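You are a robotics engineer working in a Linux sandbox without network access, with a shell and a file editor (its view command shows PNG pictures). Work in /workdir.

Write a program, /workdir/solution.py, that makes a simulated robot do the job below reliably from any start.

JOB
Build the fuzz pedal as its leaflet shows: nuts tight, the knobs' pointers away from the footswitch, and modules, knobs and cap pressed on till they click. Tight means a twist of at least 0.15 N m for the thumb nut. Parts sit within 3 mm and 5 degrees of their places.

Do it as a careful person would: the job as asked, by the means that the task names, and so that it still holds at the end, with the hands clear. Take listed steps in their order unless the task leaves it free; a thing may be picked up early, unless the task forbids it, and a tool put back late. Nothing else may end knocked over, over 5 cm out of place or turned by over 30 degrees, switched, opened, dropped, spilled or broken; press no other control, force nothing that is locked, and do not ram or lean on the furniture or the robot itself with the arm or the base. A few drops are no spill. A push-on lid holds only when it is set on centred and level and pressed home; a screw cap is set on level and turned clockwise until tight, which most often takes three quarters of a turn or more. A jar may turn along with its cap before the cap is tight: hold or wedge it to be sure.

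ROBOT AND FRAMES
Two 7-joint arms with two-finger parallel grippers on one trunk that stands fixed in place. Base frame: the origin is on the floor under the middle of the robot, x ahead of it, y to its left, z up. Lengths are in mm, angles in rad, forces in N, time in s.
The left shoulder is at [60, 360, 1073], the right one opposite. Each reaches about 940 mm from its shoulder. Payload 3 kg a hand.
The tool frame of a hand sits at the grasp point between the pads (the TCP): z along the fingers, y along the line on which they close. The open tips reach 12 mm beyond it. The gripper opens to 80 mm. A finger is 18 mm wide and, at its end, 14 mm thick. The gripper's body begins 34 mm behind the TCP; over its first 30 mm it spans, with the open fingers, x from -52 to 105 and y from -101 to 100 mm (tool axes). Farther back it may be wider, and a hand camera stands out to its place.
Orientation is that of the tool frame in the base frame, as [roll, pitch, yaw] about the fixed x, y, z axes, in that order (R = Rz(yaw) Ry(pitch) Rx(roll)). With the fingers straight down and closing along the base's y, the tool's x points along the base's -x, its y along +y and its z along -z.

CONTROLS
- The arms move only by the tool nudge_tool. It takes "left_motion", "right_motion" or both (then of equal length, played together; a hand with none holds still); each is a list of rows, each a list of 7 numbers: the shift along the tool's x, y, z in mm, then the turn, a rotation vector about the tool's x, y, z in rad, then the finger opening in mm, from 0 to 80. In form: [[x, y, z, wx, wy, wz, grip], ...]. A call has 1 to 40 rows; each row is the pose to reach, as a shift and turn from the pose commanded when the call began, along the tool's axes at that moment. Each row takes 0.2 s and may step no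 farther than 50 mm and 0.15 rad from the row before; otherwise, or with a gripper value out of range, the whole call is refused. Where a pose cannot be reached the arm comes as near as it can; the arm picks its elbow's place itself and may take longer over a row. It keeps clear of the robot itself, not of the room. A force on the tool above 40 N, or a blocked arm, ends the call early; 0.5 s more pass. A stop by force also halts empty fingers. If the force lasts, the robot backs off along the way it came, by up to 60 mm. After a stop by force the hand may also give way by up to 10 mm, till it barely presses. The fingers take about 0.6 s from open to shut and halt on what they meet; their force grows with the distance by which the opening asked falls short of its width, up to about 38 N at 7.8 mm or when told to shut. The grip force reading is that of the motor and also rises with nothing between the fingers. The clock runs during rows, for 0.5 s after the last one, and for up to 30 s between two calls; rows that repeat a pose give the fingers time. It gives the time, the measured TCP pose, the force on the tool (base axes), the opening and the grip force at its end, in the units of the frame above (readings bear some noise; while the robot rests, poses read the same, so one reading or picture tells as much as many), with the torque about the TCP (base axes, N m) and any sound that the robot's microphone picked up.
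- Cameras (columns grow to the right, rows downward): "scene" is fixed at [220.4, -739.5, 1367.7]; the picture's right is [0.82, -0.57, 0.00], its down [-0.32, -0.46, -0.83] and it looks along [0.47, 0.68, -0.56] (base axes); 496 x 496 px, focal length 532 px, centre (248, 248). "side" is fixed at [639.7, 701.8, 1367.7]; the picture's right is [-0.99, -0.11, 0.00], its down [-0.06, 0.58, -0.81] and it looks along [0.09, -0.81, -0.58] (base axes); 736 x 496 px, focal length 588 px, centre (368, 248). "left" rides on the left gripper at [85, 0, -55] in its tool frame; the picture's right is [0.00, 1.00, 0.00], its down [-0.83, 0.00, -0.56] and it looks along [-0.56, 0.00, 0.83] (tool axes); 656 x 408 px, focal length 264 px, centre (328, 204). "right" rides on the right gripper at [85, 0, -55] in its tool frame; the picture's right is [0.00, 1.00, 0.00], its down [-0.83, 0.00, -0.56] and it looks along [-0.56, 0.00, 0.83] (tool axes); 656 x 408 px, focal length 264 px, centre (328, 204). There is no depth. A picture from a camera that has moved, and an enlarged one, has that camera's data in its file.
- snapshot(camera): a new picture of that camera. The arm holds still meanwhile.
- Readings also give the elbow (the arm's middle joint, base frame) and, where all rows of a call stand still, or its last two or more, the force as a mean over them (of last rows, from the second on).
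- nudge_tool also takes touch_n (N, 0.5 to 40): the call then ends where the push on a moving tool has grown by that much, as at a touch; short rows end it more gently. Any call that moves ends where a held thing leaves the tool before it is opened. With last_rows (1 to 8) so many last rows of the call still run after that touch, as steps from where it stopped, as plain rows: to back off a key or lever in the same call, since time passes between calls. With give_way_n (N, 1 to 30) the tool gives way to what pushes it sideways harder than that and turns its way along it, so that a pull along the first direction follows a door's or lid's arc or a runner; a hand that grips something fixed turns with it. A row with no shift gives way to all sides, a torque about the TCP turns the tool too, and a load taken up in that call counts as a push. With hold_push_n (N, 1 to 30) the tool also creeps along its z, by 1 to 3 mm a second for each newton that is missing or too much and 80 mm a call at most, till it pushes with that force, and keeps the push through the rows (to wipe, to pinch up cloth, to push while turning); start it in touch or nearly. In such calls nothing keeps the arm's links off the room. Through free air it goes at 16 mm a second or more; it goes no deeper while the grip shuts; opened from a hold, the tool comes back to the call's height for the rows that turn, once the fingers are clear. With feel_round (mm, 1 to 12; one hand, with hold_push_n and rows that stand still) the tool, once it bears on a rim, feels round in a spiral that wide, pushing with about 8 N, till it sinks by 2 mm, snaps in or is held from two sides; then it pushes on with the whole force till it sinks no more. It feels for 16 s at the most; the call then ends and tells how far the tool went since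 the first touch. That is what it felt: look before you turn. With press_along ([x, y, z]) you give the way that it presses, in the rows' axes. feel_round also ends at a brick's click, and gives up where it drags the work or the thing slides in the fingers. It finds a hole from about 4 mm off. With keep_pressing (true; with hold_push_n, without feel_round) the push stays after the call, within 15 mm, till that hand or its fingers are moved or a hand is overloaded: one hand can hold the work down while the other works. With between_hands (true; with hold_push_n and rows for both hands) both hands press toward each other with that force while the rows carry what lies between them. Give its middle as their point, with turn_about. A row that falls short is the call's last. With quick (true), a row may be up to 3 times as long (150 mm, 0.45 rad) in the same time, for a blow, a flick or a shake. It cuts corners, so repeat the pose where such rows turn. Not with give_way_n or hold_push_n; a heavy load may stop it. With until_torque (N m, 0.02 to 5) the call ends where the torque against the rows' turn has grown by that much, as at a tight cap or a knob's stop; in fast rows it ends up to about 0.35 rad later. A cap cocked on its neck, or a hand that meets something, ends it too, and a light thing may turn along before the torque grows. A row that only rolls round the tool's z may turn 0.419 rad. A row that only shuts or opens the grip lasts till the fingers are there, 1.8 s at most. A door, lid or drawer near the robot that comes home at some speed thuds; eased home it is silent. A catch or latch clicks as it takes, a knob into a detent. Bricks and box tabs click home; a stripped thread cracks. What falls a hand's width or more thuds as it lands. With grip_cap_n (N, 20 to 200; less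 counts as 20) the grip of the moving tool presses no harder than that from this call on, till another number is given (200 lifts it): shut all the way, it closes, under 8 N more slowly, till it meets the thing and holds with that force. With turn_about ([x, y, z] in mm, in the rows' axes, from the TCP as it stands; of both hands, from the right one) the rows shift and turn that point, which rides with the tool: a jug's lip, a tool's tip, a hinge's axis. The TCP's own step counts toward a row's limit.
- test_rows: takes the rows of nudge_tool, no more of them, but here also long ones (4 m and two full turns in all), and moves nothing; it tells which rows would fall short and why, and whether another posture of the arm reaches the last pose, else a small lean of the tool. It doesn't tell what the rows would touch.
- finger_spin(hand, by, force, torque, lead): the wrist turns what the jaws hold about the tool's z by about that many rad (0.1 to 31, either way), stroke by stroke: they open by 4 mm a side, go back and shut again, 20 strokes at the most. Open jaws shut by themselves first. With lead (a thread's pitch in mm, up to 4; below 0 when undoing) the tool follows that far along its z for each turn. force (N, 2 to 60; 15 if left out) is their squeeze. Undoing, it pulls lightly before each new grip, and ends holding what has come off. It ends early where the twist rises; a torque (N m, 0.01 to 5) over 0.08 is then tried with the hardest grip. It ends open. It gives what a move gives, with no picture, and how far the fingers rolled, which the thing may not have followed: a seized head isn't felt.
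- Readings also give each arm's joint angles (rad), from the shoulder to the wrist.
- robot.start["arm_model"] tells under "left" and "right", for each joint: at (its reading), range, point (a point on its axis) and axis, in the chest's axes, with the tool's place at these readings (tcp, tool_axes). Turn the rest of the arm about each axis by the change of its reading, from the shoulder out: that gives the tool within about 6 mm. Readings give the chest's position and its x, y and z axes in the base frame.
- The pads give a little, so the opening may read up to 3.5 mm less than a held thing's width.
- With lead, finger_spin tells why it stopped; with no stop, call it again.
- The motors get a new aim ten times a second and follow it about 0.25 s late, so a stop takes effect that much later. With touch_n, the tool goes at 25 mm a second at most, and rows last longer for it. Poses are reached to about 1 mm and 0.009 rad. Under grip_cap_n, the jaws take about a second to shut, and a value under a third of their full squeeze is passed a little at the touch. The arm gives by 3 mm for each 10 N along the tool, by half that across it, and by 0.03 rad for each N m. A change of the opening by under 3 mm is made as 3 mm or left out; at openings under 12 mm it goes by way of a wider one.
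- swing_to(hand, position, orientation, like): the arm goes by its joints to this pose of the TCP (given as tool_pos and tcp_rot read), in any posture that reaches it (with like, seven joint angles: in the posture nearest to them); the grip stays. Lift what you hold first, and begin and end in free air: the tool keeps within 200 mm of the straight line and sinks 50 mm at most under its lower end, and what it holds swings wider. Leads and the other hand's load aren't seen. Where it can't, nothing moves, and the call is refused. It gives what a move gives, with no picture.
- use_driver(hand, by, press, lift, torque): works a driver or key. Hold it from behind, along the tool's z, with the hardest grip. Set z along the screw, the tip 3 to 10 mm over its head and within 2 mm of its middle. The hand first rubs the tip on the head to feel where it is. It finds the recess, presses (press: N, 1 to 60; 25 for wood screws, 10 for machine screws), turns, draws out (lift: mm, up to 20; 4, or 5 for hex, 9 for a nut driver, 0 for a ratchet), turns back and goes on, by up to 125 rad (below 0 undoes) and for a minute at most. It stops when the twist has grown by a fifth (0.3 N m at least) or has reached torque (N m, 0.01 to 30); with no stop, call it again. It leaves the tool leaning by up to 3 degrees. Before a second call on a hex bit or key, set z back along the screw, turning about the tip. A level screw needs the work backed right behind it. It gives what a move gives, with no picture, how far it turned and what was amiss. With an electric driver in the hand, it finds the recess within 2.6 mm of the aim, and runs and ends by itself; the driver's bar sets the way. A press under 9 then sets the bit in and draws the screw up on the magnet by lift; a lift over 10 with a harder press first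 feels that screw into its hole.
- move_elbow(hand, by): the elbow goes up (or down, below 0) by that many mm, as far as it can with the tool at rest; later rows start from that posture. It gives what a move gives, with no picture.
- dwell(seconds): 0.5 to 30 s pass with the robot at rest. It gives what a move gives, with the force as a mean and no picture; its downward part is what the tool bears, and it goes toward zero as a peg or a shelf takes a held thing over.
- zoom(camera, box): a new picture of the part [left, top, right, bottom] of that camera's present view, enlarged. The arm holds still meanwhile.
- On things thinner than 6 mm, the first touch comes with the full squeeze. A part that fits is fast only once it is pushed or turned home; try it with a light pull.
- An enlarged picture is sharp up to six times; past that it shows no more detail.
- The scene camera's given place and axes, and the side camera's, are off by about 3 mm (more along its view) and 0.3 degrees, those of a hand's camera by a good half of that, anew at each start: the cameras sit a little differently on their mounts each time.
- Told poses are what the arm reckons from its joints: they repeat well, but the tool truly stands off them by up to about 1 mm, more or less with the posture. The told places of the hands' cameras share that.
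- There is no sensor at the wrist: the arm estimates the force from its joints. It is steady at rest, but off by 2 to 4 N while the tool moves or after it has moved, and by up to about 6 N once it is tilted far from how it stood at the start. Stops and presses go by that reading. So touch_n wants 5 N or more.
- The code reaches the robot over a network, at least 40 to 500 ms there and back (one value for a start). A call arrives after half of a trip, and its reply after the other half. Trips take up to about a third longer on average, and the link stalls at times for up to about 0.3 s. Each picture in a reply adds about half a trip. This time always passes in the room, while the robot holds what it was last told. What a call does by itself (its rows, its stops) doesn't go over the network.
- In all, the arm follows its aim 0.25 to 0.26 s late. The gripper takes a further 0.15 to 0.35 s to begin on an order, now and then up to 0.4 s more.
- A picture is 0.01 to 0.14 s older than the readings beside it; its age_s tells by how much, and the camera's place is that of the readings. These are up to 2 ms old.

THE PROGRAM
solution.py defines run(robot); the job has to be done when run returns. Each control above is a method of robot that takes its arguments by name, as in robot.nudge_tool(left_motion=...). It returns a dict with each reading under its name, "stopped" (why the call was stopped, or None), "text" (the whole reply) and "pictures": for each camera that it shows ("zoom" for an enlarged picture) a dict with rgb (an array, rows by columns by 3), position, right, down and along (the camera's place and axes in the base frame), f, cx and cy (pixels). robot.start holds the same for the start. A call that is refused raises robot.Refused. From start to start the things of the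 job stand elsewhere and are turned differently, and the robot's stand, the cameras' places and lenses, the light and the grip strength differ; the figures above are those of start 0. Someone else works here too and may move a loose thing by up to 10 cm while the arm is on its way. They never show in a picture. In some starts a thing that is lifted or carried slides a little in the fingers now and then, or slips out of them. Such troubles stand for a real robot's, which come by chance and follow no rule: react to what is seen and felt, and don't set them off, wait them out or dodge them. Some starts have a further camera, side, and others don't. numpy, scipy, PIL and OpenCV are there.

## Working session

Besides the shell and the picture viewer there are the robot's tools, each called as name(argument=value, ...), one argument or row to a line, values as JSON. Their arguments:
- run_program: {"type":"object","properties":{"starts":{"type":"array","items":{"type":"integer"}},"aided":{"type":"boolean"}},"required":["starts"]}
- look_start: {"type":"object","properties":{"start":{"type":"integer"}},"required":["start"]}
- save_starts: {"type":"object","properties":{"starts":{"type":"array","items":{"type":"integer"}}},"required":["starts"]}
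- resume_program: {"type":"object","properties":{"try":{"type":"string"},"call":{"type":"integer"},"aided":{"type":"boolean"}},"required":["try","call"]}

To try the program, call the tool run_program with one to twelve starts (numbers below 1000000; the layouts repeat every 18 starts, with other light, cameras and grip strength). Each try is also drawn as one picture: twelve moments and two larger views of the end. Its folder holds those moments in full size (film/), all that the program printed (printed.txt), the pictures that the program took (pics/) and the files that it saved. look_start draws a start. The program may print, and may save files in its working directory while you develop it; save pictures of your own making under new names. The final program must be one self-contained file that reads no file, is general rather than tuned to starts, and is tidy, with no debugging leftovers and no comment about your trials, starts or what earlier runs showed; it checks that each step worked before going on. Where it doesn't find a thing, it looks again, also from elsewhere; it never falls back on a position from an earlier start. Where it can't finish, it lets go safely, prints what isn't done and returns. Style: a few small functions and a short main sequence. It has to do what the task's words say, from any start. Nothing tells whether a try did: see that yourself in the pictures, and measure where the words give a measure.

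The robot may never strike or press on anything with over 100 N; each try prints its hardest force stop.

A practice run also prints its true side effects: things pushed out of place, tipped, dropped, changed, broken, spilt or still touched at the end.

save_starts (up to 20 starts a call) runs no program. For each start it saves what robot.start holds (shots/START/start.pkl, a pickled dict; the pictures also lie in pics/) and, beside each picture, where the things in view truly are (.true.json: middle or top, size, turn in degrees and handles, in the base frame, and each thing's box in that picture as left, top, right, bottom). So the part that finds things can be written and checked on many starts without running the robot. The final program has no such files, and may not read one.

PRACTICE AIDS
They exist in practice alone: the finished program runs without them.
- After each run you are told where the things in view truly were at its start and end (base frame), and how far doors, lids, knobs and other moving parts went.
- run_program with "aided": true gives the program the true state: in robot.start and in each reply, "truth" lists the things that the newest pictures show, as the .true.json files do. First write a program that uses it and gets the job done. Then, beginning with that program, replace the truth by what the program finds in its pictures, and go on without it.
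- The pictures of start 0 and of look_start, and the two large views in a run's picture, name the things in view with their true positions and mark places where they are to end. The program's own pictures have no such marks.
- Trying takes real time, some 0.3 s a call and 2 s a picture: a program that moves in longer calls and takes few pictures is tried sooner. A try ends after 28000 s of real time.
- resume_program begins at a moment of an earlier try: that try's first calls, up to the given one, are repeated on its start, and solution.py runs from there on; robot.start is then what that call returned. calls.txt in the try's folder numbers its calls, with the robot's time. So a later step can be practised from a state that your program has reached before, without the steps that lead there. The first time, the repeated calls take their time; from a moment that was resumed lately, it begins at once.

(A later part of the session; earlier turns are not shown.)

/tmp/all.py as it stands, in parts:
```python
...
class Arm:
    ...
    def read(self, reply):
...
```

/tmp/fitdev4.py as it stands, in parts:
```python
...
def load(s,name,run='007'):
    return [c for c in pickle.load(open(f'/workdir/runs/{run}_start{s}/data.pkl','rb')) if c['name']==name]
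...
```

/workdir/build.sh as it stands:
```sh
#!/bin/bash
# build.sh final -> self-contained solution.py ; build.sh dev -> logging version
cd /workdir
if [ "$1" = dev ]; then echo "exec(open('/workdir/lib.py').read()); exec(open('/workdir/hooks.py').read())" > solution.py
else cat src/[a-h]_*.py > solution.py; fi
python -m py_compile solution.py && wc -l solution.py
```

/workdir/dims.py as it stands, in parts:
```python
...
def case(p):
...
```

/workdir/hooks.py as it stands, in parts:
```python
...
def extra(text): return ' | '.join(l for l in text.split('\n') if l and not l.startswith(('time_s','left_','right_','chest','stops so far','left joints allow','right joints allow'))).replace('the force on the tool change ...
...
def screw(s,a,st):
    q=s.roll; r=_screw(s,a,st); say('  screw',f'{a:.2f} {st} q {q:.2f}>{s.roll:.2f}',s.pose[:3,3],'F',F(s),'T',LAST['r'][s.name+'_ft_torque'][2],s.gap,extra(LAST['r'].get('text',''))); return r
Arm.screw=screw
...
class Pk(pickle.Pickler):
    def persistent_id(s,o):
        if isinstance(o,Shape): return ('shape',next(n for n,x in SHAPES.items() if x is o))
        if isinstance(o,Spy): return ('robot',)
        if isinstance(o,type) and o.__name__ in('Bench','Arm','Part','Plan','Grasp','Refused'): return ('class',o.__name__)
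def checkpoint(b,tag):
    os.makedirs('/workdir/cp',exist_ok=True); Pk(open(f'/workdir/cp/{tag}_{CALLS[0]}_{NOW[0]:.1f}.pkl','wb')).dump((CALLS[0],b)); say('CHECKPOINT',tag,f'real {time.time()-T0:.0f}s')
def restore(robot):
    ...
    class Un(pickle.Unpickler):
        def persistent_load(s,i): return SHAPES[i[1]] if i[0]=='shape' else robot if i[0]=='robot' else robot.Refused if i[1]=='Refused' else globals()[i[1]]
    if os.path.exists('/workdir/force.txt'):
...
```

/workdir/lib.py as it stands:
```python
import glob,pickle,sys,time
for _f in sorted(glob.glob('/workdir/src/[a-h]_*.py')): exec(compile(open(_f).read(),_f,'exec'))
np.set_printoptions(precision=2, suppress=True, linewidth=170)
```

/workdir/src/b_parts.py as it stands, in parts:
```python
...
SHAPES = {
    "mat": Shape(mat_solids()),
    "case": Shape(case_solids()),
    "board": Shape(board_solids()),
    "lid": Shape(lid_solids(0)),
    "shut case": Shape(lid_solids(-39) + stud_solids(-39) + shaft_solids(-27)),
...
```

View /workdir/runs/050_start76/film.png

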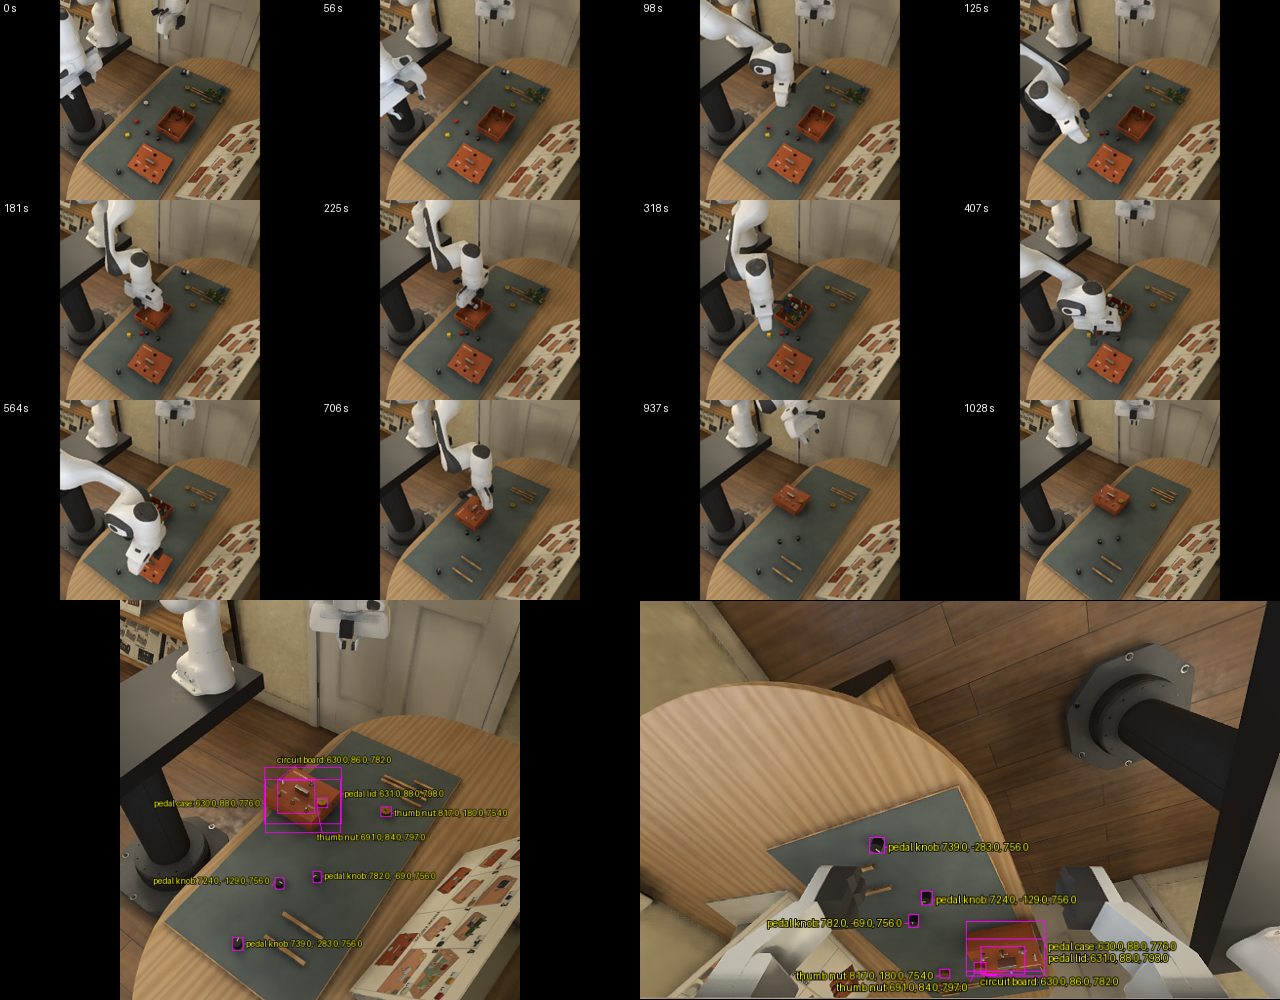

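View /workdir/v/a.jpg

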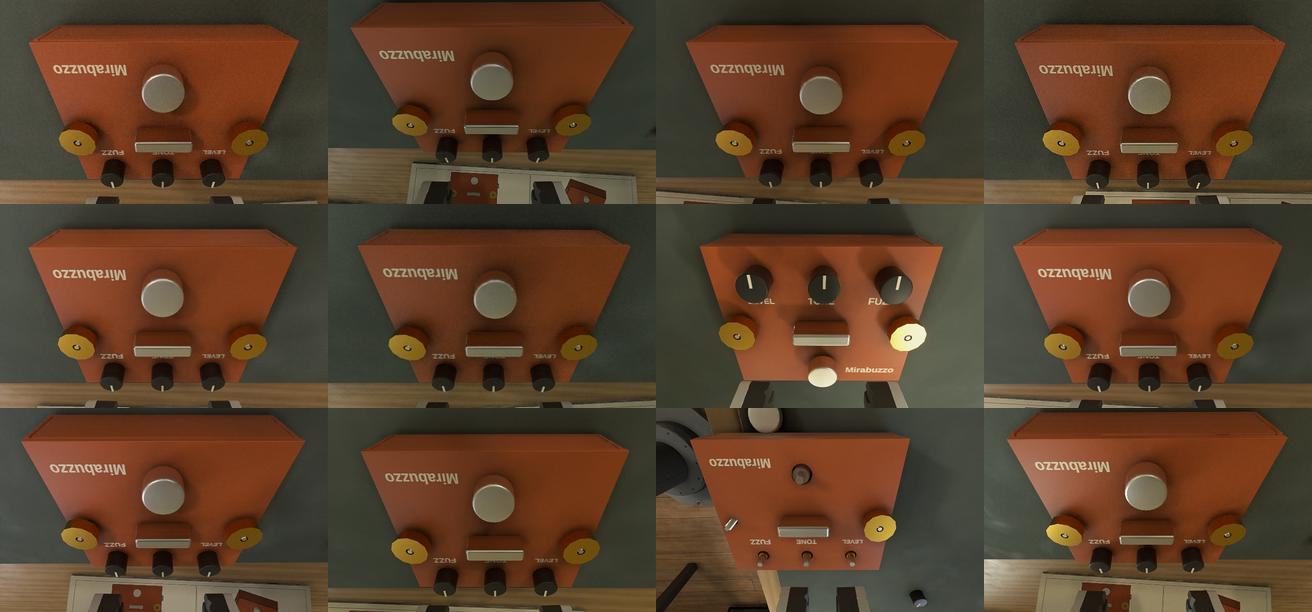

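```bash
cd /workdir && ls runs/050_start76/pics/*.png | awk -F/ '{print $NF}' | tr '\n' ' ' | cut -c1-3000; echo; head -c 600 runs/050_start76/pics/$(ls runs/050_start76/pics | grep zoom.json | tail -1); cat mont.py; cat lg.sh
```

```text
000_left.png 000_right.png 000_scene.png 000_side.png 004_zoom.png 005_left.png 006_zoom.png 007_zoom.png 008_zoom.png 009_zoom.png 013_zoom.png 014_right.png 015_zoom.png 016_zoom.png 017_zoom.png 019_zoom.png 023_zoom.png 027_zoom.png 045_zoom.png 049_zoom.png 066_zoom.png 069_zoom.png 089_zoom.png 093_zoom.png 101_zoom.png 104_zoom.png 107_zoom.png 112_zoom.png 115_zoom.png 116_zoom.png 119_zoom.png 121_zoom.png 128_zoom.png 129_zoom.png 132_zoom.png 136_zoom.png 150_zoom.png 154_zoom.png 158_zoom.png 163_zoom.png 164_zoom.png 167_zoom.png 168_zoom.png 175_zoom.png 176_zoom.png 178_zoom.png 181_zoom.png 185_left.png 186_zoom.png 187_zoom.png 188_zoom.png 189_zoom.png 191_right.png 192_zoom.png 193_zoom.png 195_zoom.png 196_zoom.png 201_zoom.png 204_zoom.png 217_zoom.png 220_zoom.png 225_zoom.png 228_zoom.png 229_zoom.png 232_zoom.png 233_zoom.png 240_zoom.png 250_zoom.png 253_zoom.png 267_zoom.png 270_zoom.png 274_zoom.png 277_zoom.png 278_zoom.png 281_zoom.png 282_zoom.png 290_zoom.png 293_zoom.png 297_zoom.png 301_zoom.png 302_zoom.png 305_zoom.png 306_zoom.png 314_zoom.png 318_zoom.png 322_zoom.png 325_zoom.png 326_zoom.png 329_zoom.png 330_zoom.png 337_zoom.png 338_zoom.png 342_zoom.png 345_zoom.png 349_zoom.png 352_zoom.png 353_zoom.png 357_zoom.png 358_zoom.png 375_zoom.png 379_zoom.png 382_zoom.png 386_zoom.png 389_zoom.png 390_zoom.png 403_left.png 404_zoom.png 405_zoom.png 406_zoom.png 407_zoom.png 409_right.png 410_zoom.png 411_zoom.png 412_zoom.png 413_zoom.png 418_zoom.png 421_zoom.png 434_zoom.png 439_right.png 440_zoom.png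 441_zoom.png 442_zoom.png 443_zoom.png 445_left.png 446_zoom.png 447_zoom.png 448_zoom.png 449_zoom.png 452_zoom.png 457_left.png 458_zoom.png 459_zoom.png 460_zoom.png 461_zoom.png 463_right.png 464_zoom.png 465_zoom.png 466_zoom.png 467_zoom.png 470_zoom.png 475_left.png 476_zoom.png 477_zoom.png 478_zoom.png 479_zoom.png 481_right.png 482_zoom.png 483_zoom.png 484_zoom.png 485_zoom.png 488_zoom.png 492_left.png 493_zoom.png 494_zoom.png 495_zoom.png 496_zoom.png 499_right.png 500_zoom.png 501_zoom.png 502_zoom.png 503_zoom.png 506_zoom.png 

{"position": [647.8, 161.4, 924.6], "right": [0.9996, -0.0288, -0.0049], "down": [-0.0211, -0.8273, 0.5614], "along": [-0.0203, -0.561, -0.8275], "f": 365.1, "cx": 331.5, "cy": 254.5, "age_s": 0.036}import sys
from PIL import Image
def mont(out,files,cols,scale=1.0):
    ims=[Image.open(f).convert('RGB') for f in files]
    if scale!=1: ims=[i.resize((int(i.width*scale),int(i.height*scale)),Image.LANCZOS) for i in ims]
    w=max(i.width for i in ims); h=max(i.height for i in ims)
    rows=(len(ims)+cols-1)//cols
    M=Image.new('RGB',(w*cols,h*rows))
    for i,im in enumerate(ims): M.paste(im,((i%cols)*w,(i//cols)*h))
    M.save(out)
if __name__=='__main__':
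    mont(sys.argv[1],sys.argv[4:],int(sys.argv[2]),float(sys.argv[3]))
#!/bin/bash
# lg.sh run from to [width]
awk -v a=$2 -v b=$3 '{n=substr($1,2)+0} n>=a && n<=b' runs/$1/log.txt | cut -c1-${4:-210} | sed -E "s/ +/ /g; s/\[ /[/g; s/ \]/]/g; s/\{'touch_n': ([0-9]+)\}/t\1/; s/stopped in row ([0-9]+) \((left|right) hand\):/r\1/"
```

```bash
cd /workdir && ./build.sh dev; echo 345 > limit.txt; grep -h "screw" runs/04[4689]_start*/log.txt | cut -c1-260 | sed -E 's/ +/ /g' | head -60
```

```text
1 solution.py
[411 771s] screw 0.83 0.4 q 0.45>-2.65 [692.15 61.26 813.14] F [-1.6 0.6 -0.1] T -0.12 33.0 
[412 774s] screw 3.92 0.4 q -2.65>-1.65 [691.95 60.26 813.14] F [-3.1 -0.2 -1.3] T 0.12 22.5 stopped in row 6 (right hand): the torque grew by the amount asked
[413 781s] screw 0.70 0.05 q -1.65>-2.92 [692.35 60.26 812.84] F [-1.4 0.5 0. ] T -0.07 32.4 
[414 784s] screw 4.20 0.4 q -2.92>-1.34 [692.25 60.66 812.04] F [-3.8 0.3 1.5] T 0.14 24.0 stopped in row 7 (right hand): the torque grew by the amount asked
[415 791s] screw 0.70 0.05 q -1.34>-3.10 [692.05 61.06 811.94] F [-1.1 1.8 -2.2] T -0.03 33.0 
[416 801s] screw 4.38 0.4 q -3.10>-2.94 [692.85 60.96 811.24] F [-1.1 1.6 -1.7] T 0.03 33.3 
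[417 810s] screw 4.22 0.4 q -2.94>-2.90 [692.35 60.76 810.84] F [-1.2 1.8 -0.7] T 0.08 32.7 
[418 817s] screw 4.18 0.4 q -2.90>-2.92 [692.55 60.66 809.84] F [-2.3 -0.5 -0.7] T 0.06 32.7 
[419 824s] screw 4.20 0.4 q -2.92>-2.91 [692.75 61.16 809.44] F [-1.7 0.3 -1. ] T 0.07 33.3 
[420 832s] screw 4.18 0.4 q -2.91>-2.92 [692.95 60.96 808.74] F [-1.2 0.5 -0.2] T 0.1 33.6 
[421 838s] screw 4.20 0.4 q -2.92>-2.90 [692.85 61.06 808.44] F [-1.7 -0.5 -2.2] T 0.04 32.7 
[422 846s] screw 4.18 0.4 q -2.90>-2.91 [692.85 60.66 807.74] F [-1.4 1.2 -2. ] T 0.01 33.3 
[423 850s] screw 4.19 0.4 q -2.91>0.30 [692.85 60.96 806.44] F [-0.7 1.5 -0.4] T 0.03 22.5 stopped in row 12 (right hand): the torque grew by the amount asked
[424 852s] screw 0.70 0.05 q 0.30>0.39 [692.95 61.26 806.34] F [-3.2 2. 0.1] T -0.14 22.5 stopped in row 5 (right hand): the torque grew by the amount asked
[479 946s] screw 0.98 0.4 q 0.29>-2.57 [689.83 -59.8 814.37] F [-1.6 1.7 -2.3] T -0.02 33.3 
[480 954s] screw 3.84 0.4 q -2.57>-2.89 [689.33 -59.3 813.67] F [ 0.2 1.4 -0.7] T 0.04 33.6 
[481 962s] screw 4.17 0.4 q -2.89>-2.91 [689.93 -59.4 813.47] F [-0.9 0.3 1.1] T 0.07 33.3 
[482 969s] screw 4.18 0.4 q -2.91>-2.92 [690.23 -59.9 813.67] F [-1.1 0. -0.8] T -0.06 33.3 
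[483 979s] screw 4.19 0.4 q -2.92>-2.91 [690.23 -58.6 811.87] F [-0.7 1.1 -0.5] T 0.1 33.6 
[484 987s] screw 4.19 0.4 q -2.91>-2.92 [689.93 -59.1 811.87] F [-0.7 0.9 0.3] T 0.01 33.6 
[485 995s] screw 4.20 0.4 q -2.92>-2.91 [689.53 -59.6 811.97] F [-0.4 0.3 -1.6] T 0.03 33.0 
[486 1003s] screw 4.19 0.4 q -2.91>-2.92 [690.13 -59.8 811.57] F [-1.8 0.5 -0.9] T 0.02 33.6 
[487 1010s] screw 4.20 0.4 q -2.92>-2.91 [689.63 -60. 811.07] F [-2.1 0.4 -2.7] T -0.04 33.6 
[488 1016s] screw 4.19 0.4 q -2.91>0.46 [689.53 -59.8 809.47] F [-1.6 -0.4 1.3] T 0.04 22.2 stopped in row 13 (right hand): the torque grew by the amount asked
[489 1018s] screw 0.70 0.05 q 0.46>0.60 [689.53 -59.9 809.47] F [-0.1 1.1 -2. ] T -0.05 22.2 stopped in row 6 (right hand): the torque grew by the amount asked
[365 678s] screw 2.53 0.4 q 0.32>-1.21 [692.47 74.27 813.25] F [-0.2 1.9 1.5] T -0.07 33.0 
[366 686s] screw 4.06 0.4 q -1.21>-1.33 [692.27 73.57 812.65] F [-1.7 0.9 1.4] T 0.02 33.3 
[367 693s] screw 4.18 0.4 q -1.33>-1.33 [692.27 74.37 811.95] F [-0.4 1.7 -0.1] T -0.06 33.3 
[368 701s] screw 4.18 0.4 q -1.33>-1.35 [692.27 73.97 811.05] F [-0.2 1.5 3.8] T 0.17 33.3 
[369 708s] screw 4.19 0.4 q -1.35>-1.34 [692.77 74.67 810.65] F [-1.2 2.6 -1.2] T -0.03 33.3 
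[370 711s] screw 4.19 0.4 q -1.34>0.55 [693.07 75.67 810.35] F [-1.2 1.1 2.8] T 0.16 22.4 stopped in row 8 (left hand): the torque grew by the amount asked
[371 718s] screw 0.70 0.05 q 0.55>-1.19 [693.67 75.47 809.95] F [-2.4 2.2 2.1] T -0.03 33.3 
[372 727s] screw 4.03 0.4 q -1.19>-1.33 [693.67 75.47 809.15] F [0.8 0.2 1.7] T 0.11 33.3 
[373 734s] screw 4.18 0.4 q -1.33>-1.35 [693.17 75.97 808.85] F [-1.5 1.5 1.5] T 0.06 33.3 
[374 741s] screw 4.19 0.4 q -1.35>-1.34 [692.57 76.17 807.95] F [0.1 2.1 1.3] T -0.09 33.3 
[375 746s] screw 4.19 0.4 q -1.34>1.93 [692.37 76.27 807.25] F [-1.1 2.6 3.6] T 0.0 22.4 stopped in row 13 (left hand): the torque grew by the amount asked
[376 753s] screw 0.70 0.05 q 1.93>-1.21 [693.07 76.47 806.65] F [-0.5 2.7 0.2] T 0.01 33.3 
[377 756s] screw 4.05 0.4 q -1.21>0.25 [693.57 76.97 805.45] F [1.5 1.5 3.4] T -0.22 22.4 stopped in row 7 (left hand): the torque grew by the amount asked
[378 757s] screw 0.70 0.05 q 0.25>0.27 [693.47 77.17 805.35] F [-1.5 1.1 3.2] T -0.19 22.4 stopped in row 4 (left hand): the torque grew by the amount asked
[417 824s] screw 2.73 0.4 q 0.11>-1.24 [692.3 -43.77 812.42] F [-1.3 2. 2.1] T -0.01 33.3 
[418 832s] screw 4.08 0.4 q -1.24>-1.34 [692.2 -43.77 812.32] F [0.1 1.4 1.8] T 0.11 33.5 
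[419 839s] screw 4.19 0.4 q -1.34>-1.35 [692.1 -43.67 811.82] F [-1.7 2.7 0.2] T -0.1 32.8 
[420 842s] screw 4.19 0.4 q -1.35>-0.11 [692.1 -44.27 811.22] F [-1.1 0.5 4.6] T 0.26 22.4 stopped in row 6 (left hand): the torque grew by the amount asked
[421 849s] screw 0.70 0.05 q -0.11>-1.40 [691.9 -44.47 811.22] F [-0.6 0.9 0.7] T 0.03 33.3 
[422 857s] screw 4.24 0.4 q -1.40>-1.35 [692.4 -44.57 810.02] F [-1.8 3.6 -0.1] T 0.06 33.5 
[423 864s] screw 4.20 0.4 q -1.35>-1.34 [692.4 -44.67 809.72] F [-1.2 1.4 1.4] T 0.12 33.3 
[424 871s] screw 4.19 0.4 q -1.34>-1.33 [692.3 -44.07 809.52] F [-0.1 2.2 1.3] T 0.03 33.5 
[425 879s] screw 4.18 0.4 q -1.33>-1.36 [692.5 -44.07 808.22] F [0. 2.5 0.2] T 0.14 32.8 
[426 886s] screw 4.21 0.4 q -1.36>-1.34 [692.4 -44.37 808.12] F [-2.1 2.3 0.2] T -0.01 33.3 
[427 891s] screw 4.19 0.4 q -1.34>2.46 [691.8 -45.57 806.92] F [0.5 0.8 3.1] T 0.0 22.4 stopped in row 14 (left hand): the torque grew by the amount asked
[428 893s] screw 0.70 0.05 q 2.46>2.51 [691.9 -45.77 806.82] F [-1.1 0.1 1.4] T -0.15 22.4 stopped in row 5 (left hand): the torque grew by the amount asked
[291 580s] screw 1.28 0.4 q -0.01>-2.71 [692.03 76.76 812.7 ] F [ 0.8 -0.6 -2. ] T 0.07 32.4 
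[292 587s] screw 3.98 0.4 q -2.71>-2.90 [691.73 76.76 810.8 ] F [ 0.8 -2. -0.7] T 0.21 32.8 
[293 594s] screw 4.17 0.4 q -2.90>-2.92 [692.03 76.76 811. ] F [ 0.6 -2.4 -0.6] T 0.07 32.8 
[294 601s] screw 4.19 0.4 q -2.92>-2.91 [692.03 76.56 809.9 ] F [ 1.2 -2.2 -2.1] T 0.04 32.4 
[295 610s] screw 4.18 0.4 q -2.91>-2.91 [692.43 76.26 809.6 ] F [ 1.2 -2.4 -1.6] T -0.05 32.8 
[296 612s] screw 4.19 0.4 q -2.91>-2.31 [692.23 76.86 809.4 ] F [ 0.1 -1.7 0. ] T 0.15 24.0 stopped in row 5 (right hand): the torque grew by the amount asked
[297 620s] screw 0.70 0.05 q -2.31>-3.13 [692.23 75.76 809.3 ] F [ 2.6 -2.8 0.6] T 0.06 32.8 
[298 629s] screw 4.41 0.4 q -3.13>-2.92 [692.43 77.16 807.8 ] F [ 0.5 -0.8 -0.8] T 0.18 32.8 
[299 636s] screw 4.19 0.4 q -2.92>-2.91 [692.33 76.86 808. ] F [ 0.3 -3.5 0. ] T 0.09 32.4 
```

run_program(
  starts=[76],
  aided=true,
)

```text
start 76: the program crashed; ended at 184 s after 82 calls; force stops 0; side effects: none; picture: runs/051_start76/film.png
truly, at the start (base frame, mm): nine volt battery middle [663.0, 370.0, 757.0], turned -69.0 degrees; circuit board middle [889.0, 325.0, 777.0], turned 168.0 degrees; pedal lid middle [820.0, -181.0, 767.0], turned -176.0 degrees; red clipping module middle [643.0, -52.0, 754.0], turned 169.0 degrees; yellow clipping module middle [658.0, -134.0, 754.0], turned -37.0 degrees; thumb nut middle [735.0, 270.0, 754.0], turned 115.0 degrees; thumb nut middle [816.0, 180.0, 754.0], turned -120.0 degrees; pedal knob middle [782.0, -69.0, 756.0], turned 160.0 degrees; pedal knob middle [724.0, -74.0, 756.0], turned 162.0 degrees; pedal knob middle [739.0, -283.0, 756.0], turned 15.0 degrees; footswitch cap middle [615.0, 62.0, 754.0], turned 93.0 degrees; pedal board middle [753.0, 36.0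, 748.0], turned -90.0 degrees; pedal case middle [808.0, 36.0, 776.0], turned -90.0 degrees
truly, at the end (base frame, mm): nine volt battery middle [663.0, 370.0, 757.0], turned -69.0 degrees; circuit board middle [889.0, 325.0, 777.0], turned 168.0 degrees; pedal lid middle [820.0, -181.0, 767.0], turned -176.0 degrees; red clipping module middle [636.0, -100.0, 757.0], turned 30.0 degrees; yellow clipping module middle [666.0, -131.0, 757.0], turned -150.0 degrees; thumb nut middle [735.0, 270.0, 754.0], turned 115.0 degrees; thumb nut middle [816.0, 180.0, 754.0], turned -120.0 degrees; pedal knob middle [782.0, -69.0, 756.0], turned 160.0 degrees; pedal knob middle [724.0, -74.0, 756.0], turned 162.0 degrees; pedal knob middle [739.0, -283.0, 756.0], turned 15.0 degrees; footswitch cap middle [603.0, 112.0, 754.0], turned 0.0 degrees; pedal case middle [691.0, 24.0, 776.0], turned -90.0 degrees; pedal board middle [753.0, 36.0, 748.0], turned -90.0 degrees
Traceback (most recent call last):
  File "<string>", line 134, in run
  File "/workdir/src/h_job.py", line 204, in run
    attempt(bench, mount, *to_mount[0])
    ~~~~~~~^^^^^^^^^^^^^^^^^^^^^^^^^^^^
  File "<string>", line 96, in attempt
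  File "<string>", line 104, in checkpoint
_pickle.PicklingError: Can't pickle <class '<run_path>.Trouble'>: import of module '<run_path>' failed
```

```bash
cd /workdir && python - <<'E'
s=open('hooks.py').read()
s=s.replace("o.__name__ in('Bench','Arm','Part','Plan','Grasp','Refused')","o.__name__ in('Bench','Arm','Part','Plan','Grasp','Refused','Trouble')")
s=s.replace("        if isinstance(o,Spy): return ('robot',)\n","        if isinstance(o,Spy): return ('robot',)\n        if o is cv2.error: return ('cv2',)\n")
s=s.replace("return SHAPES[i[1]] if i[0]=='shape' else","return cv2.error if i[0]=='cv2' else SHAPES[i[1]] if i[0]=='shape' else")
s=s.replace("""'T',LAST['r'][s.name+'_ft_torque'][2],s.gap,extra(LAST['r'].get('text',''))); return r""","""'T',LAST['r'][s.name+'_ft_torque'][2],s.gap,extra(LAST['r'].get('text','')),[(t['name'][-4:],t['yaw'],t['centre'][2]) for t in LAST['r'].get('truth') or [] if t['name'] in('pedal lid','thumb nut')]); return r""")
open('hooks.py','w').write(s)
E
python mont.py v/a.jpg 3 0.7 runs/050_start76/film/09_706s.png runs/050_start76/pics/{353,357,358,375,379}_zoom.png
```

```text
(no output)
```

View /workdir/v/a.jpg

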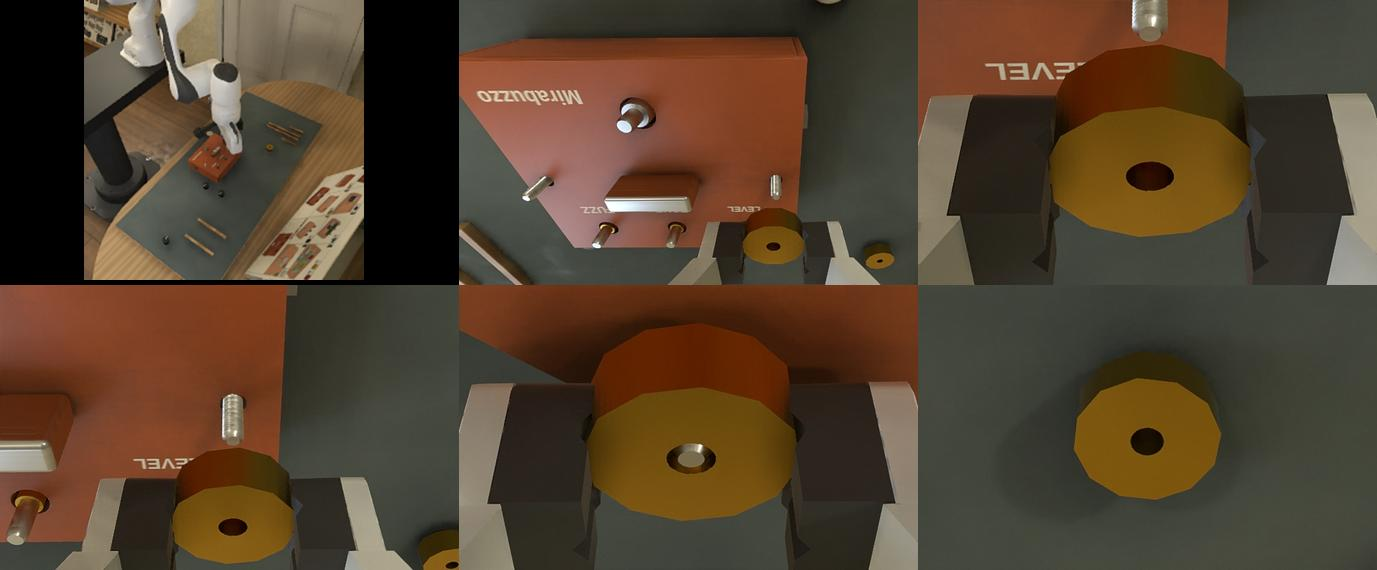

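run_program(
  starts=[76],
  aided=true,
)

```text
start 76: the program crashed; ended at 788 s after 345 calls; force stops 1, the hardest at 40 N; side effects: none; picture: runs/052_start76/film.png
truly, at the start (base frame, mm): nine volt battery middle [663.0, 370.0, 757.0], turned -69.0 degrees; circuit board middle [889.0, 325.0, 777.0], turned 168.0 degrees; pedal lid middle [820.0, -181.0, 767.0], turned -176.0 degrees; red clipping module middle [643.0, -52.0, 754.0], turned 169.0 degrees; yellow clipping module middle [658.0, -134.0, 754.0], turned -37.0 degrees; thumb nut middle [735.0, 270.0, 754.0], turned 115.0 degrees; thumb nut middle [816.0, 180.0, 754.0], turned -120.0 degrees; pedal knob middle [782.0, -69.0, 756.0], turned 160.0 degrees; pedal knob middle [724.0, -74.0, 756.0], turned 162.0 degrees; pedal knob middle [739.0, -283.0, 756.0], turned 15.0 degrees; footswitch cap middle [615.0, 62.0, 754.0], turned 93.0 degrees; pedal board middle [753.0, 36.0, 748.0], turned -90.0 degrees; pedal case middle [808.0, 36.0, 776.0], turned -90.0 degrees
truly, at the end (base frame, mm): nine volt battery middle [661.0, 63.0, 763.0], turned -91.0 degrees; circuit board middle [692.0, 25.0, 782.0], turned -91.0 degrees; pedal lid middle [690.0, 26.0, 798.0], turned -91.0 degrees; red clipping module middle [707.0, 46.0, 771.0], turned 89.0 degrees; yellow clipping module middle [706.0, 4.0, 771.0], turned -91.0 degrees; thumb nut middle [693.0, 86.0, 797.0], turned 90.0 degrees; thumb nut middle [691.0, -35.0, 797.0], turned -155.0 degrees; pedal knob middle [782.0, -70.0, 756.0], turned 160.0 degrees; pedal knob middle [724.0, -75.0, 756.0], turned 162.0 degrees; pedal knob middle [739.0, -284.0, 756.0], turned 15.0 degrees; footswitch cap middle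 [603.0, 111.0, 754.0], turned 1.0 degrees; pedal case middle [690.0, 25.0, 776.0], turned -91.0 degrees; pedal board middle [754.0, 35.0, 748.0], turned -90.0 degrees; pedal leaflet middle [1094.0, -37.0, 873.0], turned -98.0 degrees
call limit
```

```bash
cd /workdir && grep -h "screw" runs/052_start76/log.txt | cut -c1-260 | sed -E 's/ +/ /g'; grep -c . runs/052_start76/log.txt; grep -n "TROUBLE" runs/052_start76/log.txt; python - <<'E'
import json,numpy as np
for n in (357,358,375):
    j=json.load(open(f'/workdir/runs/050_start76/pics/{n}_zoom.json')); print(n,j)
E
```

```text
[288 564s] screw 3.13 0.4 q -0.29>-1.25 [692.74 86.88 813.86] F [-0.4 -0.9 -1.5] T -0.05 33.3 [(' lid', -91.0, 798.0), (' nut', -67.0, 802.0), (' nut', -120.0, 754.0)]
[289 572s] screw 4.10 0.4 q -1.25>-1.33 [691.94 87.18 812.96] F [-2.1 -1. -2.5] T -0.1 33.7 [(' lid', -91.0, 798.0), (' nut', 60.0, 801.0), (' nut', -120.0, 754.0)]
[290 580s] screw 4.18 0.4 q -1.33>-1.33 [692.74 87.38 811.96] F [-1.1 -1.5 -1.9] T -0.09 32.7 [(' lid', -91.0, 798.0), (' nut', -180.0, 801.0), (' nut', -120.0, 754.0)]
[291 584s] screw 4.18 0.4 q -1.33>1.19 [692.34 87.88 811.36] F [-1. -2. -0.3] T -0.02 22.4 stopped in row 11 (left hand): the torque grew by the amount asked [(' lid', -91.0, 798.0), (' nut', 17.0, 800.0), (' nut', -120.0, 754.0)]
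[292 592s] screw 0.70 0.05 q 1.19>-1.46 [691.94 87.68 810.36] F [-1.3 -1.4 -0.3] T 0.09 33.3 [(' lid', -91.0, 798.0), (' nut', -23.0, 800.0), (' nut', -120.0, 754.0)]
[293 600s] screw 4.30 0.4 q -1.46>-1.35 [692.24 87.78 810.26] F [-1. -0.8 -0.7] T -0.09 32.7 [(' lid', -91.0, 798.0), (' nut', 89.0, 800.0), (' nut', -120.0, 754.0)]
[294 608s] screw 4.19 0.4 q -1.35>-1.36 [692.24 88.58 809.46] F [-2.7 -0.1 -0.5] T -0.03 33.3 [(' lid', -91.0, 798.0), (' nut', -151.0, 799.0), (' nut', -120.0, 754.0)]
[295 616s] screw 4.21 0.4 q -1.36>-1.34 [692.04 88.58 809.66] F [-2.4 -0.1 -1.2] T -0.02 33.7 [(' lid', -91.0, 798.0), (' nut', -31.0, 799.0), (' nut', -120.0, 754.0)]
[296 624s] screw 4.19 0.4 q -1.34>-1.34 [692.54 87.48 809.06] F [-0.6 -0.9 -1. ] T -0.2 32.7 [(' lid', -91.0, 798.0), (' nut', 88.0, 798.0), (' nut', -120.0, 754.0)]
[297 629s] screw 4.19 0.4 q -1.34>1.15 [692.74 88.98 808.46] F [-1.1 -0.2 -0.4] T -0.09 22.4 stopped in row 10 (left hand): the torque grew by the amount asked [(' lid', -91.0, 798.0), (' nut', -73.0, 798.0), (' nut', -120.0, 754.0)]
[298 637s] screw 0.70 0.05 q 1.15>-1.48 [692.84 88.68 808.26] F [-3.4 -0.8 -0.3] T -0.05 33.3 [(' lid', -91.0, 798.0), (' nut', -114.0, 798.0), (' nut', -120.0, 754.0)]
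[299 641s] screw 4.32 0.4 q -1.48>0.59 [693.04 87.98 807.56] F [-1.6 0.5 -1.2] T 0.23 22.4 stopped in row 10 (left hand): the torque grew by the amount asked [(' lid', -91.0, 798.0), (' nut', 97.0, 797.0), (' nut', -120.0, 754.0)]
[300 643s] screw 0.70 0.05 q 0.59>0.72 [693.04 87.88 807.46] F [-2.2 1.1 1.7] T -0.12 22.4 stopped in row 6 (left hand): the torque grew by the amount asked [(' lid', -91.0, 798.0), (' nut', 90.0, 797.0), (' nut', -120.0, 754.0)]
[323 679s] screw 1.92 0.4 q 0.93>1.50 [690.96 -32.22 813.21] F [-2. -0.7 0.2] T 0.14 23.8 stopped in row 5 (left hand): the torque grew by the amount asked [(' lid', -91.0, 798.0), (' nut', 90.0, 797.0), (' nut', -172.0, 802.0)]
[324 686s] screw 0.70 0.05 q 1.50>-1.21 [691.46 -32.42 812.91] F [-2.5 -0.6 -1.6] T -0.03 33.0 [(' lid', -91.0, 798.0), (' nut', 90.0, 797.0), (' nut', 148.0, 802.0)]
[325 693s] screw 4.06 0.4 q -1.21>-1.33 [691.16 -31.82 812.41] F [-2.3 -0.5 -2.5] T -0.12 33.3 [(' lid', -91.0, 798.0), (' nut', 90.0, 797.0), (' nut', -78.0, 802.0)]
[326 703s] screw 4.18 0.4 q -1.33>-1.35 [691.16 -32.42 812.01] F [-1.9 0.5 -1. ] T -0.06 33.7 [(' lid', -91.0, 798.0), (' nut', 90.0, 797.0), (' nut', 45.0, 801.0)]
[327 706s] screw 4.20 0.4 q -1.35>-0.14 [691.26 -33.32 811.51] F [-1.5 1.6 -0.4] T -0.07 23.8 stopped in row 7 (left hand): the torque grew by the amount asked [(' lid', -91.0, 798.0), (' nut', 90.0, 797.0), (' nut', -32.0, 801.0)]
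[328 714s] screw 0.70 0.05 q -0.14>-1.42 [691.26 -33.42 811.31] F [-2.3 -0.5 -0.1] T -0.12 32.7 [(' lid', -91.0, 798.0), (' nut', 90.0, 797.0), (' nut', -72.0, 801.0)]
[329 723s] screw 4.26 0.4 q -1.42>-1.36 [691.26 -33.72 810.71] F [-2.2 -0.2 0.3] T -0.01 33.7 [(' lid', -91.0, 798.0), (' nut', 90.0, 797.0), (' nut', 44.0, 800.0)]
[330 731s] screw 4.20 0.4 q -1.36>-1.34 [690.96 -33.22 810.61] F [-1.2 -0.5 0.3] T -0.13 32.7 [(' lid', -91.0, 798.0), (' nut', 90.0, 797.0), (' nut', 163.0, 800.0)]
[331 736s] screw 4.19 0.4 q -1.34>2.35 [690.86 -33.72 809.61] F [-2.6 -0.6 0.6] T -0.09 22.4 stopped in row 14 (left hand): the torque grew by the amount asked [(' lid', -91.0, 798.0), (' nut', 90.0, 797.0), (' nut', -68.0, 799.0)]
[332 746s] screw 0.70 0.05 q 2.35>-1.33 [691.36 -33.72 809.71] F [-1.7 -1.9 0.3] T -0.04 33.3 [(' lid', -91.0, 798.0), (' nut', 90.0, 797.0), (' nut', -109.0, 799.0)]
[333 755s] screw 4.18 0.4 q -1.33>-1.34 [691.06 -33.92 808.51] F [-0.6 -0.9 -1.5] T -0.06 33.3 [(' lid', -91.0, 798.0), (' nut', 90.0, 797.0), (' nut', 12.0, 799.0)]
[334 763s] screw 4.19 0.4 q -1.34>-1.34 [690.66 -34.02 808.11] F [ 0.1 0.8 -2.4] T -0.04 32.7 [(' lid', -91.0, 798.0), (' nut', 90.0, 797.0), (' nut', 133.0, 798.0)]
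[335 770s] screw 4.19 0.4 q -1.34>-1.34 [691.26 -33.92 807.91] F [-0.7 0.2 -2.1] T -0.14 32.7 [(' lid', -91.0, 798.0), (' nut', 90.0, 797.0), (' nut', -108.0, 798.0)]
[336 772s] screw 4.19 0.4 q -1.34>-0.61 [691.76 -34.52 807.31] F [ 1. -0.2 -1.5] T 0.01 22.4 stopped in row 6 (left hand): the torque grew by the amount asked [(' lid', -91.0, 798.0), (' nut', 90.0, 797.0), (' nut', -154.0, 797.0)]
[337 774s] screw 0.70 0.05 q -0.61>-0.60 [691.86 -34.62 807.21] F [ 0. -0.2 -0.2] T -0.14 22.4 stopped in row 4 (left hand): the torque grew by the amount asked [(' lid', -91.0, 798.0), (' nut', 90.0, 797.0), (' nut', -155.0, 797.0)]
391
357 {'position': [606.8, 90.3, 886.0], 'right': [0.025, 0.9997, -0.0024], 'down': [0.8248, -0.0192, 0.5651], 'along': [0.5648, -0.0161, -0.8251], 'f': 1210.0, 'cx': 325.7, 'cy': -206.3, 'age_s': 0.048}
358 {'position': [606.8, 90.2, 886.0], 'right': [0.025, 0.9997, -0.0024], 'down': [0.8248, -0.0193, 0.5651], 'along': [0.5649, -0.0161, -0.8251], 'f': 730.6, 'cx': 329.4, 'cy': 69.8, 'age_s': 0.047}
375 {'position': [625.4, 34.7, 861.6], 'right': [-0.6117, 0.7911, -0.0012], 'down': [0.6493, 0.503, 0.5703], 'along': [0.4518, 0.3481, -0.8214], 'f': 1210.0, 'cx': 325.7, 'cy': -201.7, 'age_s': 0.025}
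```

```bash
cd /workdir && python - <<'E'
import glob,re,numpy as np
# how far the pedal turned while nuts were tightened, from logged runs
out=[]
for f in sorted(glob.glob('runs/0[345]*/log.txt')):
    L=open(f).read().split('\n'); last=None; pend=False; seq=[]
    for l in L:
        m=re.search(r'refind shut case.* yaw (-?[\d.]+) lean',l)
        if m:
            y=float(m.group(1))
            if pend and last is not None: out.append((round(y-last,1),f[5:16],seq[-4:])); pend=False; seq=[]
            last=y
        if '  screw' in l:
            pend=True; m=re.search(r'screw ([\d.]+) ([\d.]+) q (\S+)>(\S+)',l); seq.append((m.group(2),round(float(m.group(4))-float(m.group(3)),2),'stop' if 'stopped' in l else ''))
print(len(out)); print(sorted(o[0] for o in out))
for o in sorted(out)[:8]: print(o)
E
```

```text
Traceback (most recent call last):
  File "<stdin>", line 13, in <module>
AttributeError: 'NoneType' object has no attribute 'group'
```

```bash
cd /workdir && python - <<'E'
import glob,re,numpy as np
out=[]
for f in sorted(glob.glob('runs/0[345]*/log.txt')):
    L=open(f).read().split('\n'); last=None; pend=False; seq=[]
    for l in L:
        m=re.search(r'refind shut case.* yaw (-?[\d.]+) lean',l)
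        if m:
            y=float(m.group(1))
            if pend and last is not None: out.append((round(y-last,1),f[5:16],seq[-4:])); pend=False; seq=[]
            last=y
        m=re.search(r'screw ([\d.]+) ([\d.]+) q (\S+)>(\S+)',l)
        if m:
            pend=True; seq.append((m.group(2),round(float(m.group(4))-float(m.group(3)),2),'stop' if 'stopped' in l else ''))
print(len(out)); print(sorted(o[0] for o in out))
for o in sorted(out)[:8]: print(o)
E
ls runs | awk -F_ '{print $1}' | uniq -c | tr '\n' ' '; grep -l "keep_pressing\|finger_spin" runs/*/solution.py src_bak*/*.py 2>/dev/null | head -20
```

```text
69
[-4.1, -3.6, -1.9, -1.2, -1.2, -1.2, -1.1, -0.8, -0.7, -0.6, -0.6, -0.6, -0.6, -0.6, -0.6, -0.6, -0.6, -0.5, -0.5, -0.4, -0.4, -0.3, -0.3, -0.2, -0.2, -0.2, -0.2, -0.2, -0.1, -0.1, -0.1, -0.1, -0.1, 0.0, 0.0, 0.0, 0.0, 0.1, 0.1, 0.1, 0.1, 0.1, 0.2, 0.2, 0.2, 0.2, 0.2, 0.2, 0.3, 0.3, 0.3, 0.3, 0.4, 0.4, 0.5, 0.5, 0.5, 0.6, 0.6, 0.7, 0.7, 0.9, 1.3, 1.6, 2.7, 5.3, 5.8, 7.9, 10.6]
(-4.1, '038_start52', [('0.4', 0.12, ''), ('0.4', 0.03, ''), ('0.4', 3.52, 'stop'), ('0.05', 0.03, 'stop')])
(-3.6, '038_start36', [('0.4', -0.01, ''), ('0.4', 0.02, ''), ('0.4', 3.25, 'stop'), ('0.05', 0.01, 'stop')])
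(-1.9, '048_start20', [('0.4', 0.03, ''), ('0.4', -0.02, ''), ('0.4', 1.34, 'stop'), ('0.05', 0.03, 'stop')])
(-1.2, '039_start39', [('0.4', 0.02, ''), ('0.4', -0.02, ''), ('0.4', 1.15, 'stop'), ('0.05', 0.14, 'stop')])
(-1.2, '046_start57', [('0.4', -0.01, ''), ('0.4', 0.01, ''), ('0.4', 2.34, 'stop'), ('0.05', 0.18, 'stop')])
(-1.2, '046_start57', [('0.4', -0.01, ''), ('0.4', 0.01, ''), ('0.4', 3.84, 'stop'), ('0.05', 0.13, 'stop')])
(-1.1, '048_start26', [('0.4', 0.0, ''), ('0.4', 0.01, ''), ('0.4', 2.23, 'stop'), ('0.05', 0.19, 'stop')])
(-0.8, '044_start20', [('0.4', 0.02, ''), ('0.4', -0.01, ''), ('0.4', 3.21, 'stop'), ('0.05', 0.09, 'stop')])
      1 002       1 003       1 004       1 005       1 006       3 007       1 008       9 009       9 010       1 011       1 012       1 013       1 014       1 015       1 016       1 017       1 018       1 019       1 020       1 021       1 022       1 023       1 024       1 025       1 026       2 027       1 028       1 029       1 030       1 031       6 032       1 033       1 034       1 035      12 036       1 037      12 038      12 039       1 040       1 041      12 042       2 043       2 044       1 045       1 046       1 047       2 048       1 049      12 050       1 051       1 052 runs/019_start2/solution.py
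runs/020_start2/solution.py
runs/021_start2/solution.py
```

```bash
cd /workdir && cat > exp.py <<'E'
def run(robot):
    def show(tag,r): print(tag,np.round(r['left_tool_pos'],1),'F',r['left_wrist_force'],'T',r['left_ft_torque'][2],'gap',r['left_finger_gap'],'q',r['left_joint angles'][-1],(r['stopped'] or '')[:40],[(t['yaw']) for t in r.get('truth') or [] if t['name']=='pedal lid'])
    def go(tag,rows,**k): show(tag,robot.nudge_tool(left_motion=[[0,0,d,0,0,t,g] for d,t,g in rows],**k))
    show('start',robot.start)
    for depth in (0,2.5,5,8):
        go('open',[(0,0,33)]*3); go('back',[(0,-np.pi/6*s,33) for s in (.5,1,1,1)]); go('shut',[(0,0,0)]*3)
        go(f'push {depth}',[(depth,0,0)]*4)
        for i in range(4): go(' turn',[(0,0.02*(j+1),0) for j in range(3)])
        go(' unturn',[(0,-0.04*(j+1),0) for j in range(6)])
        go('up',[(-depth,0,0)]*3)
E
grep -n "keep_pressing\|finger_spin" runs/02[01]_start2/solution.py | head
```

```text
runs/020_start2/solution.py:15:        arm.read(robot.finger_spin(hand=arm.name,by=6.28,lead=0.8)); say(arm.text); say('LEFT',arm.pose[:3,3]-hand(0)[:3,3])
runs/021_start2/solution.py:7:        arm.read(robot.finger_spin(hand=arm.name,by=31,lead=0.8,torque=0.07)); say(time.time()-t,extra(arm.text),LAST['r']['right_ft_torque'],arm.gap,arm.stopped,[k for k in LAST['r']]); say('LEFT',arm.pose[2,3]-z0,ptxt(arm.pose))
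```

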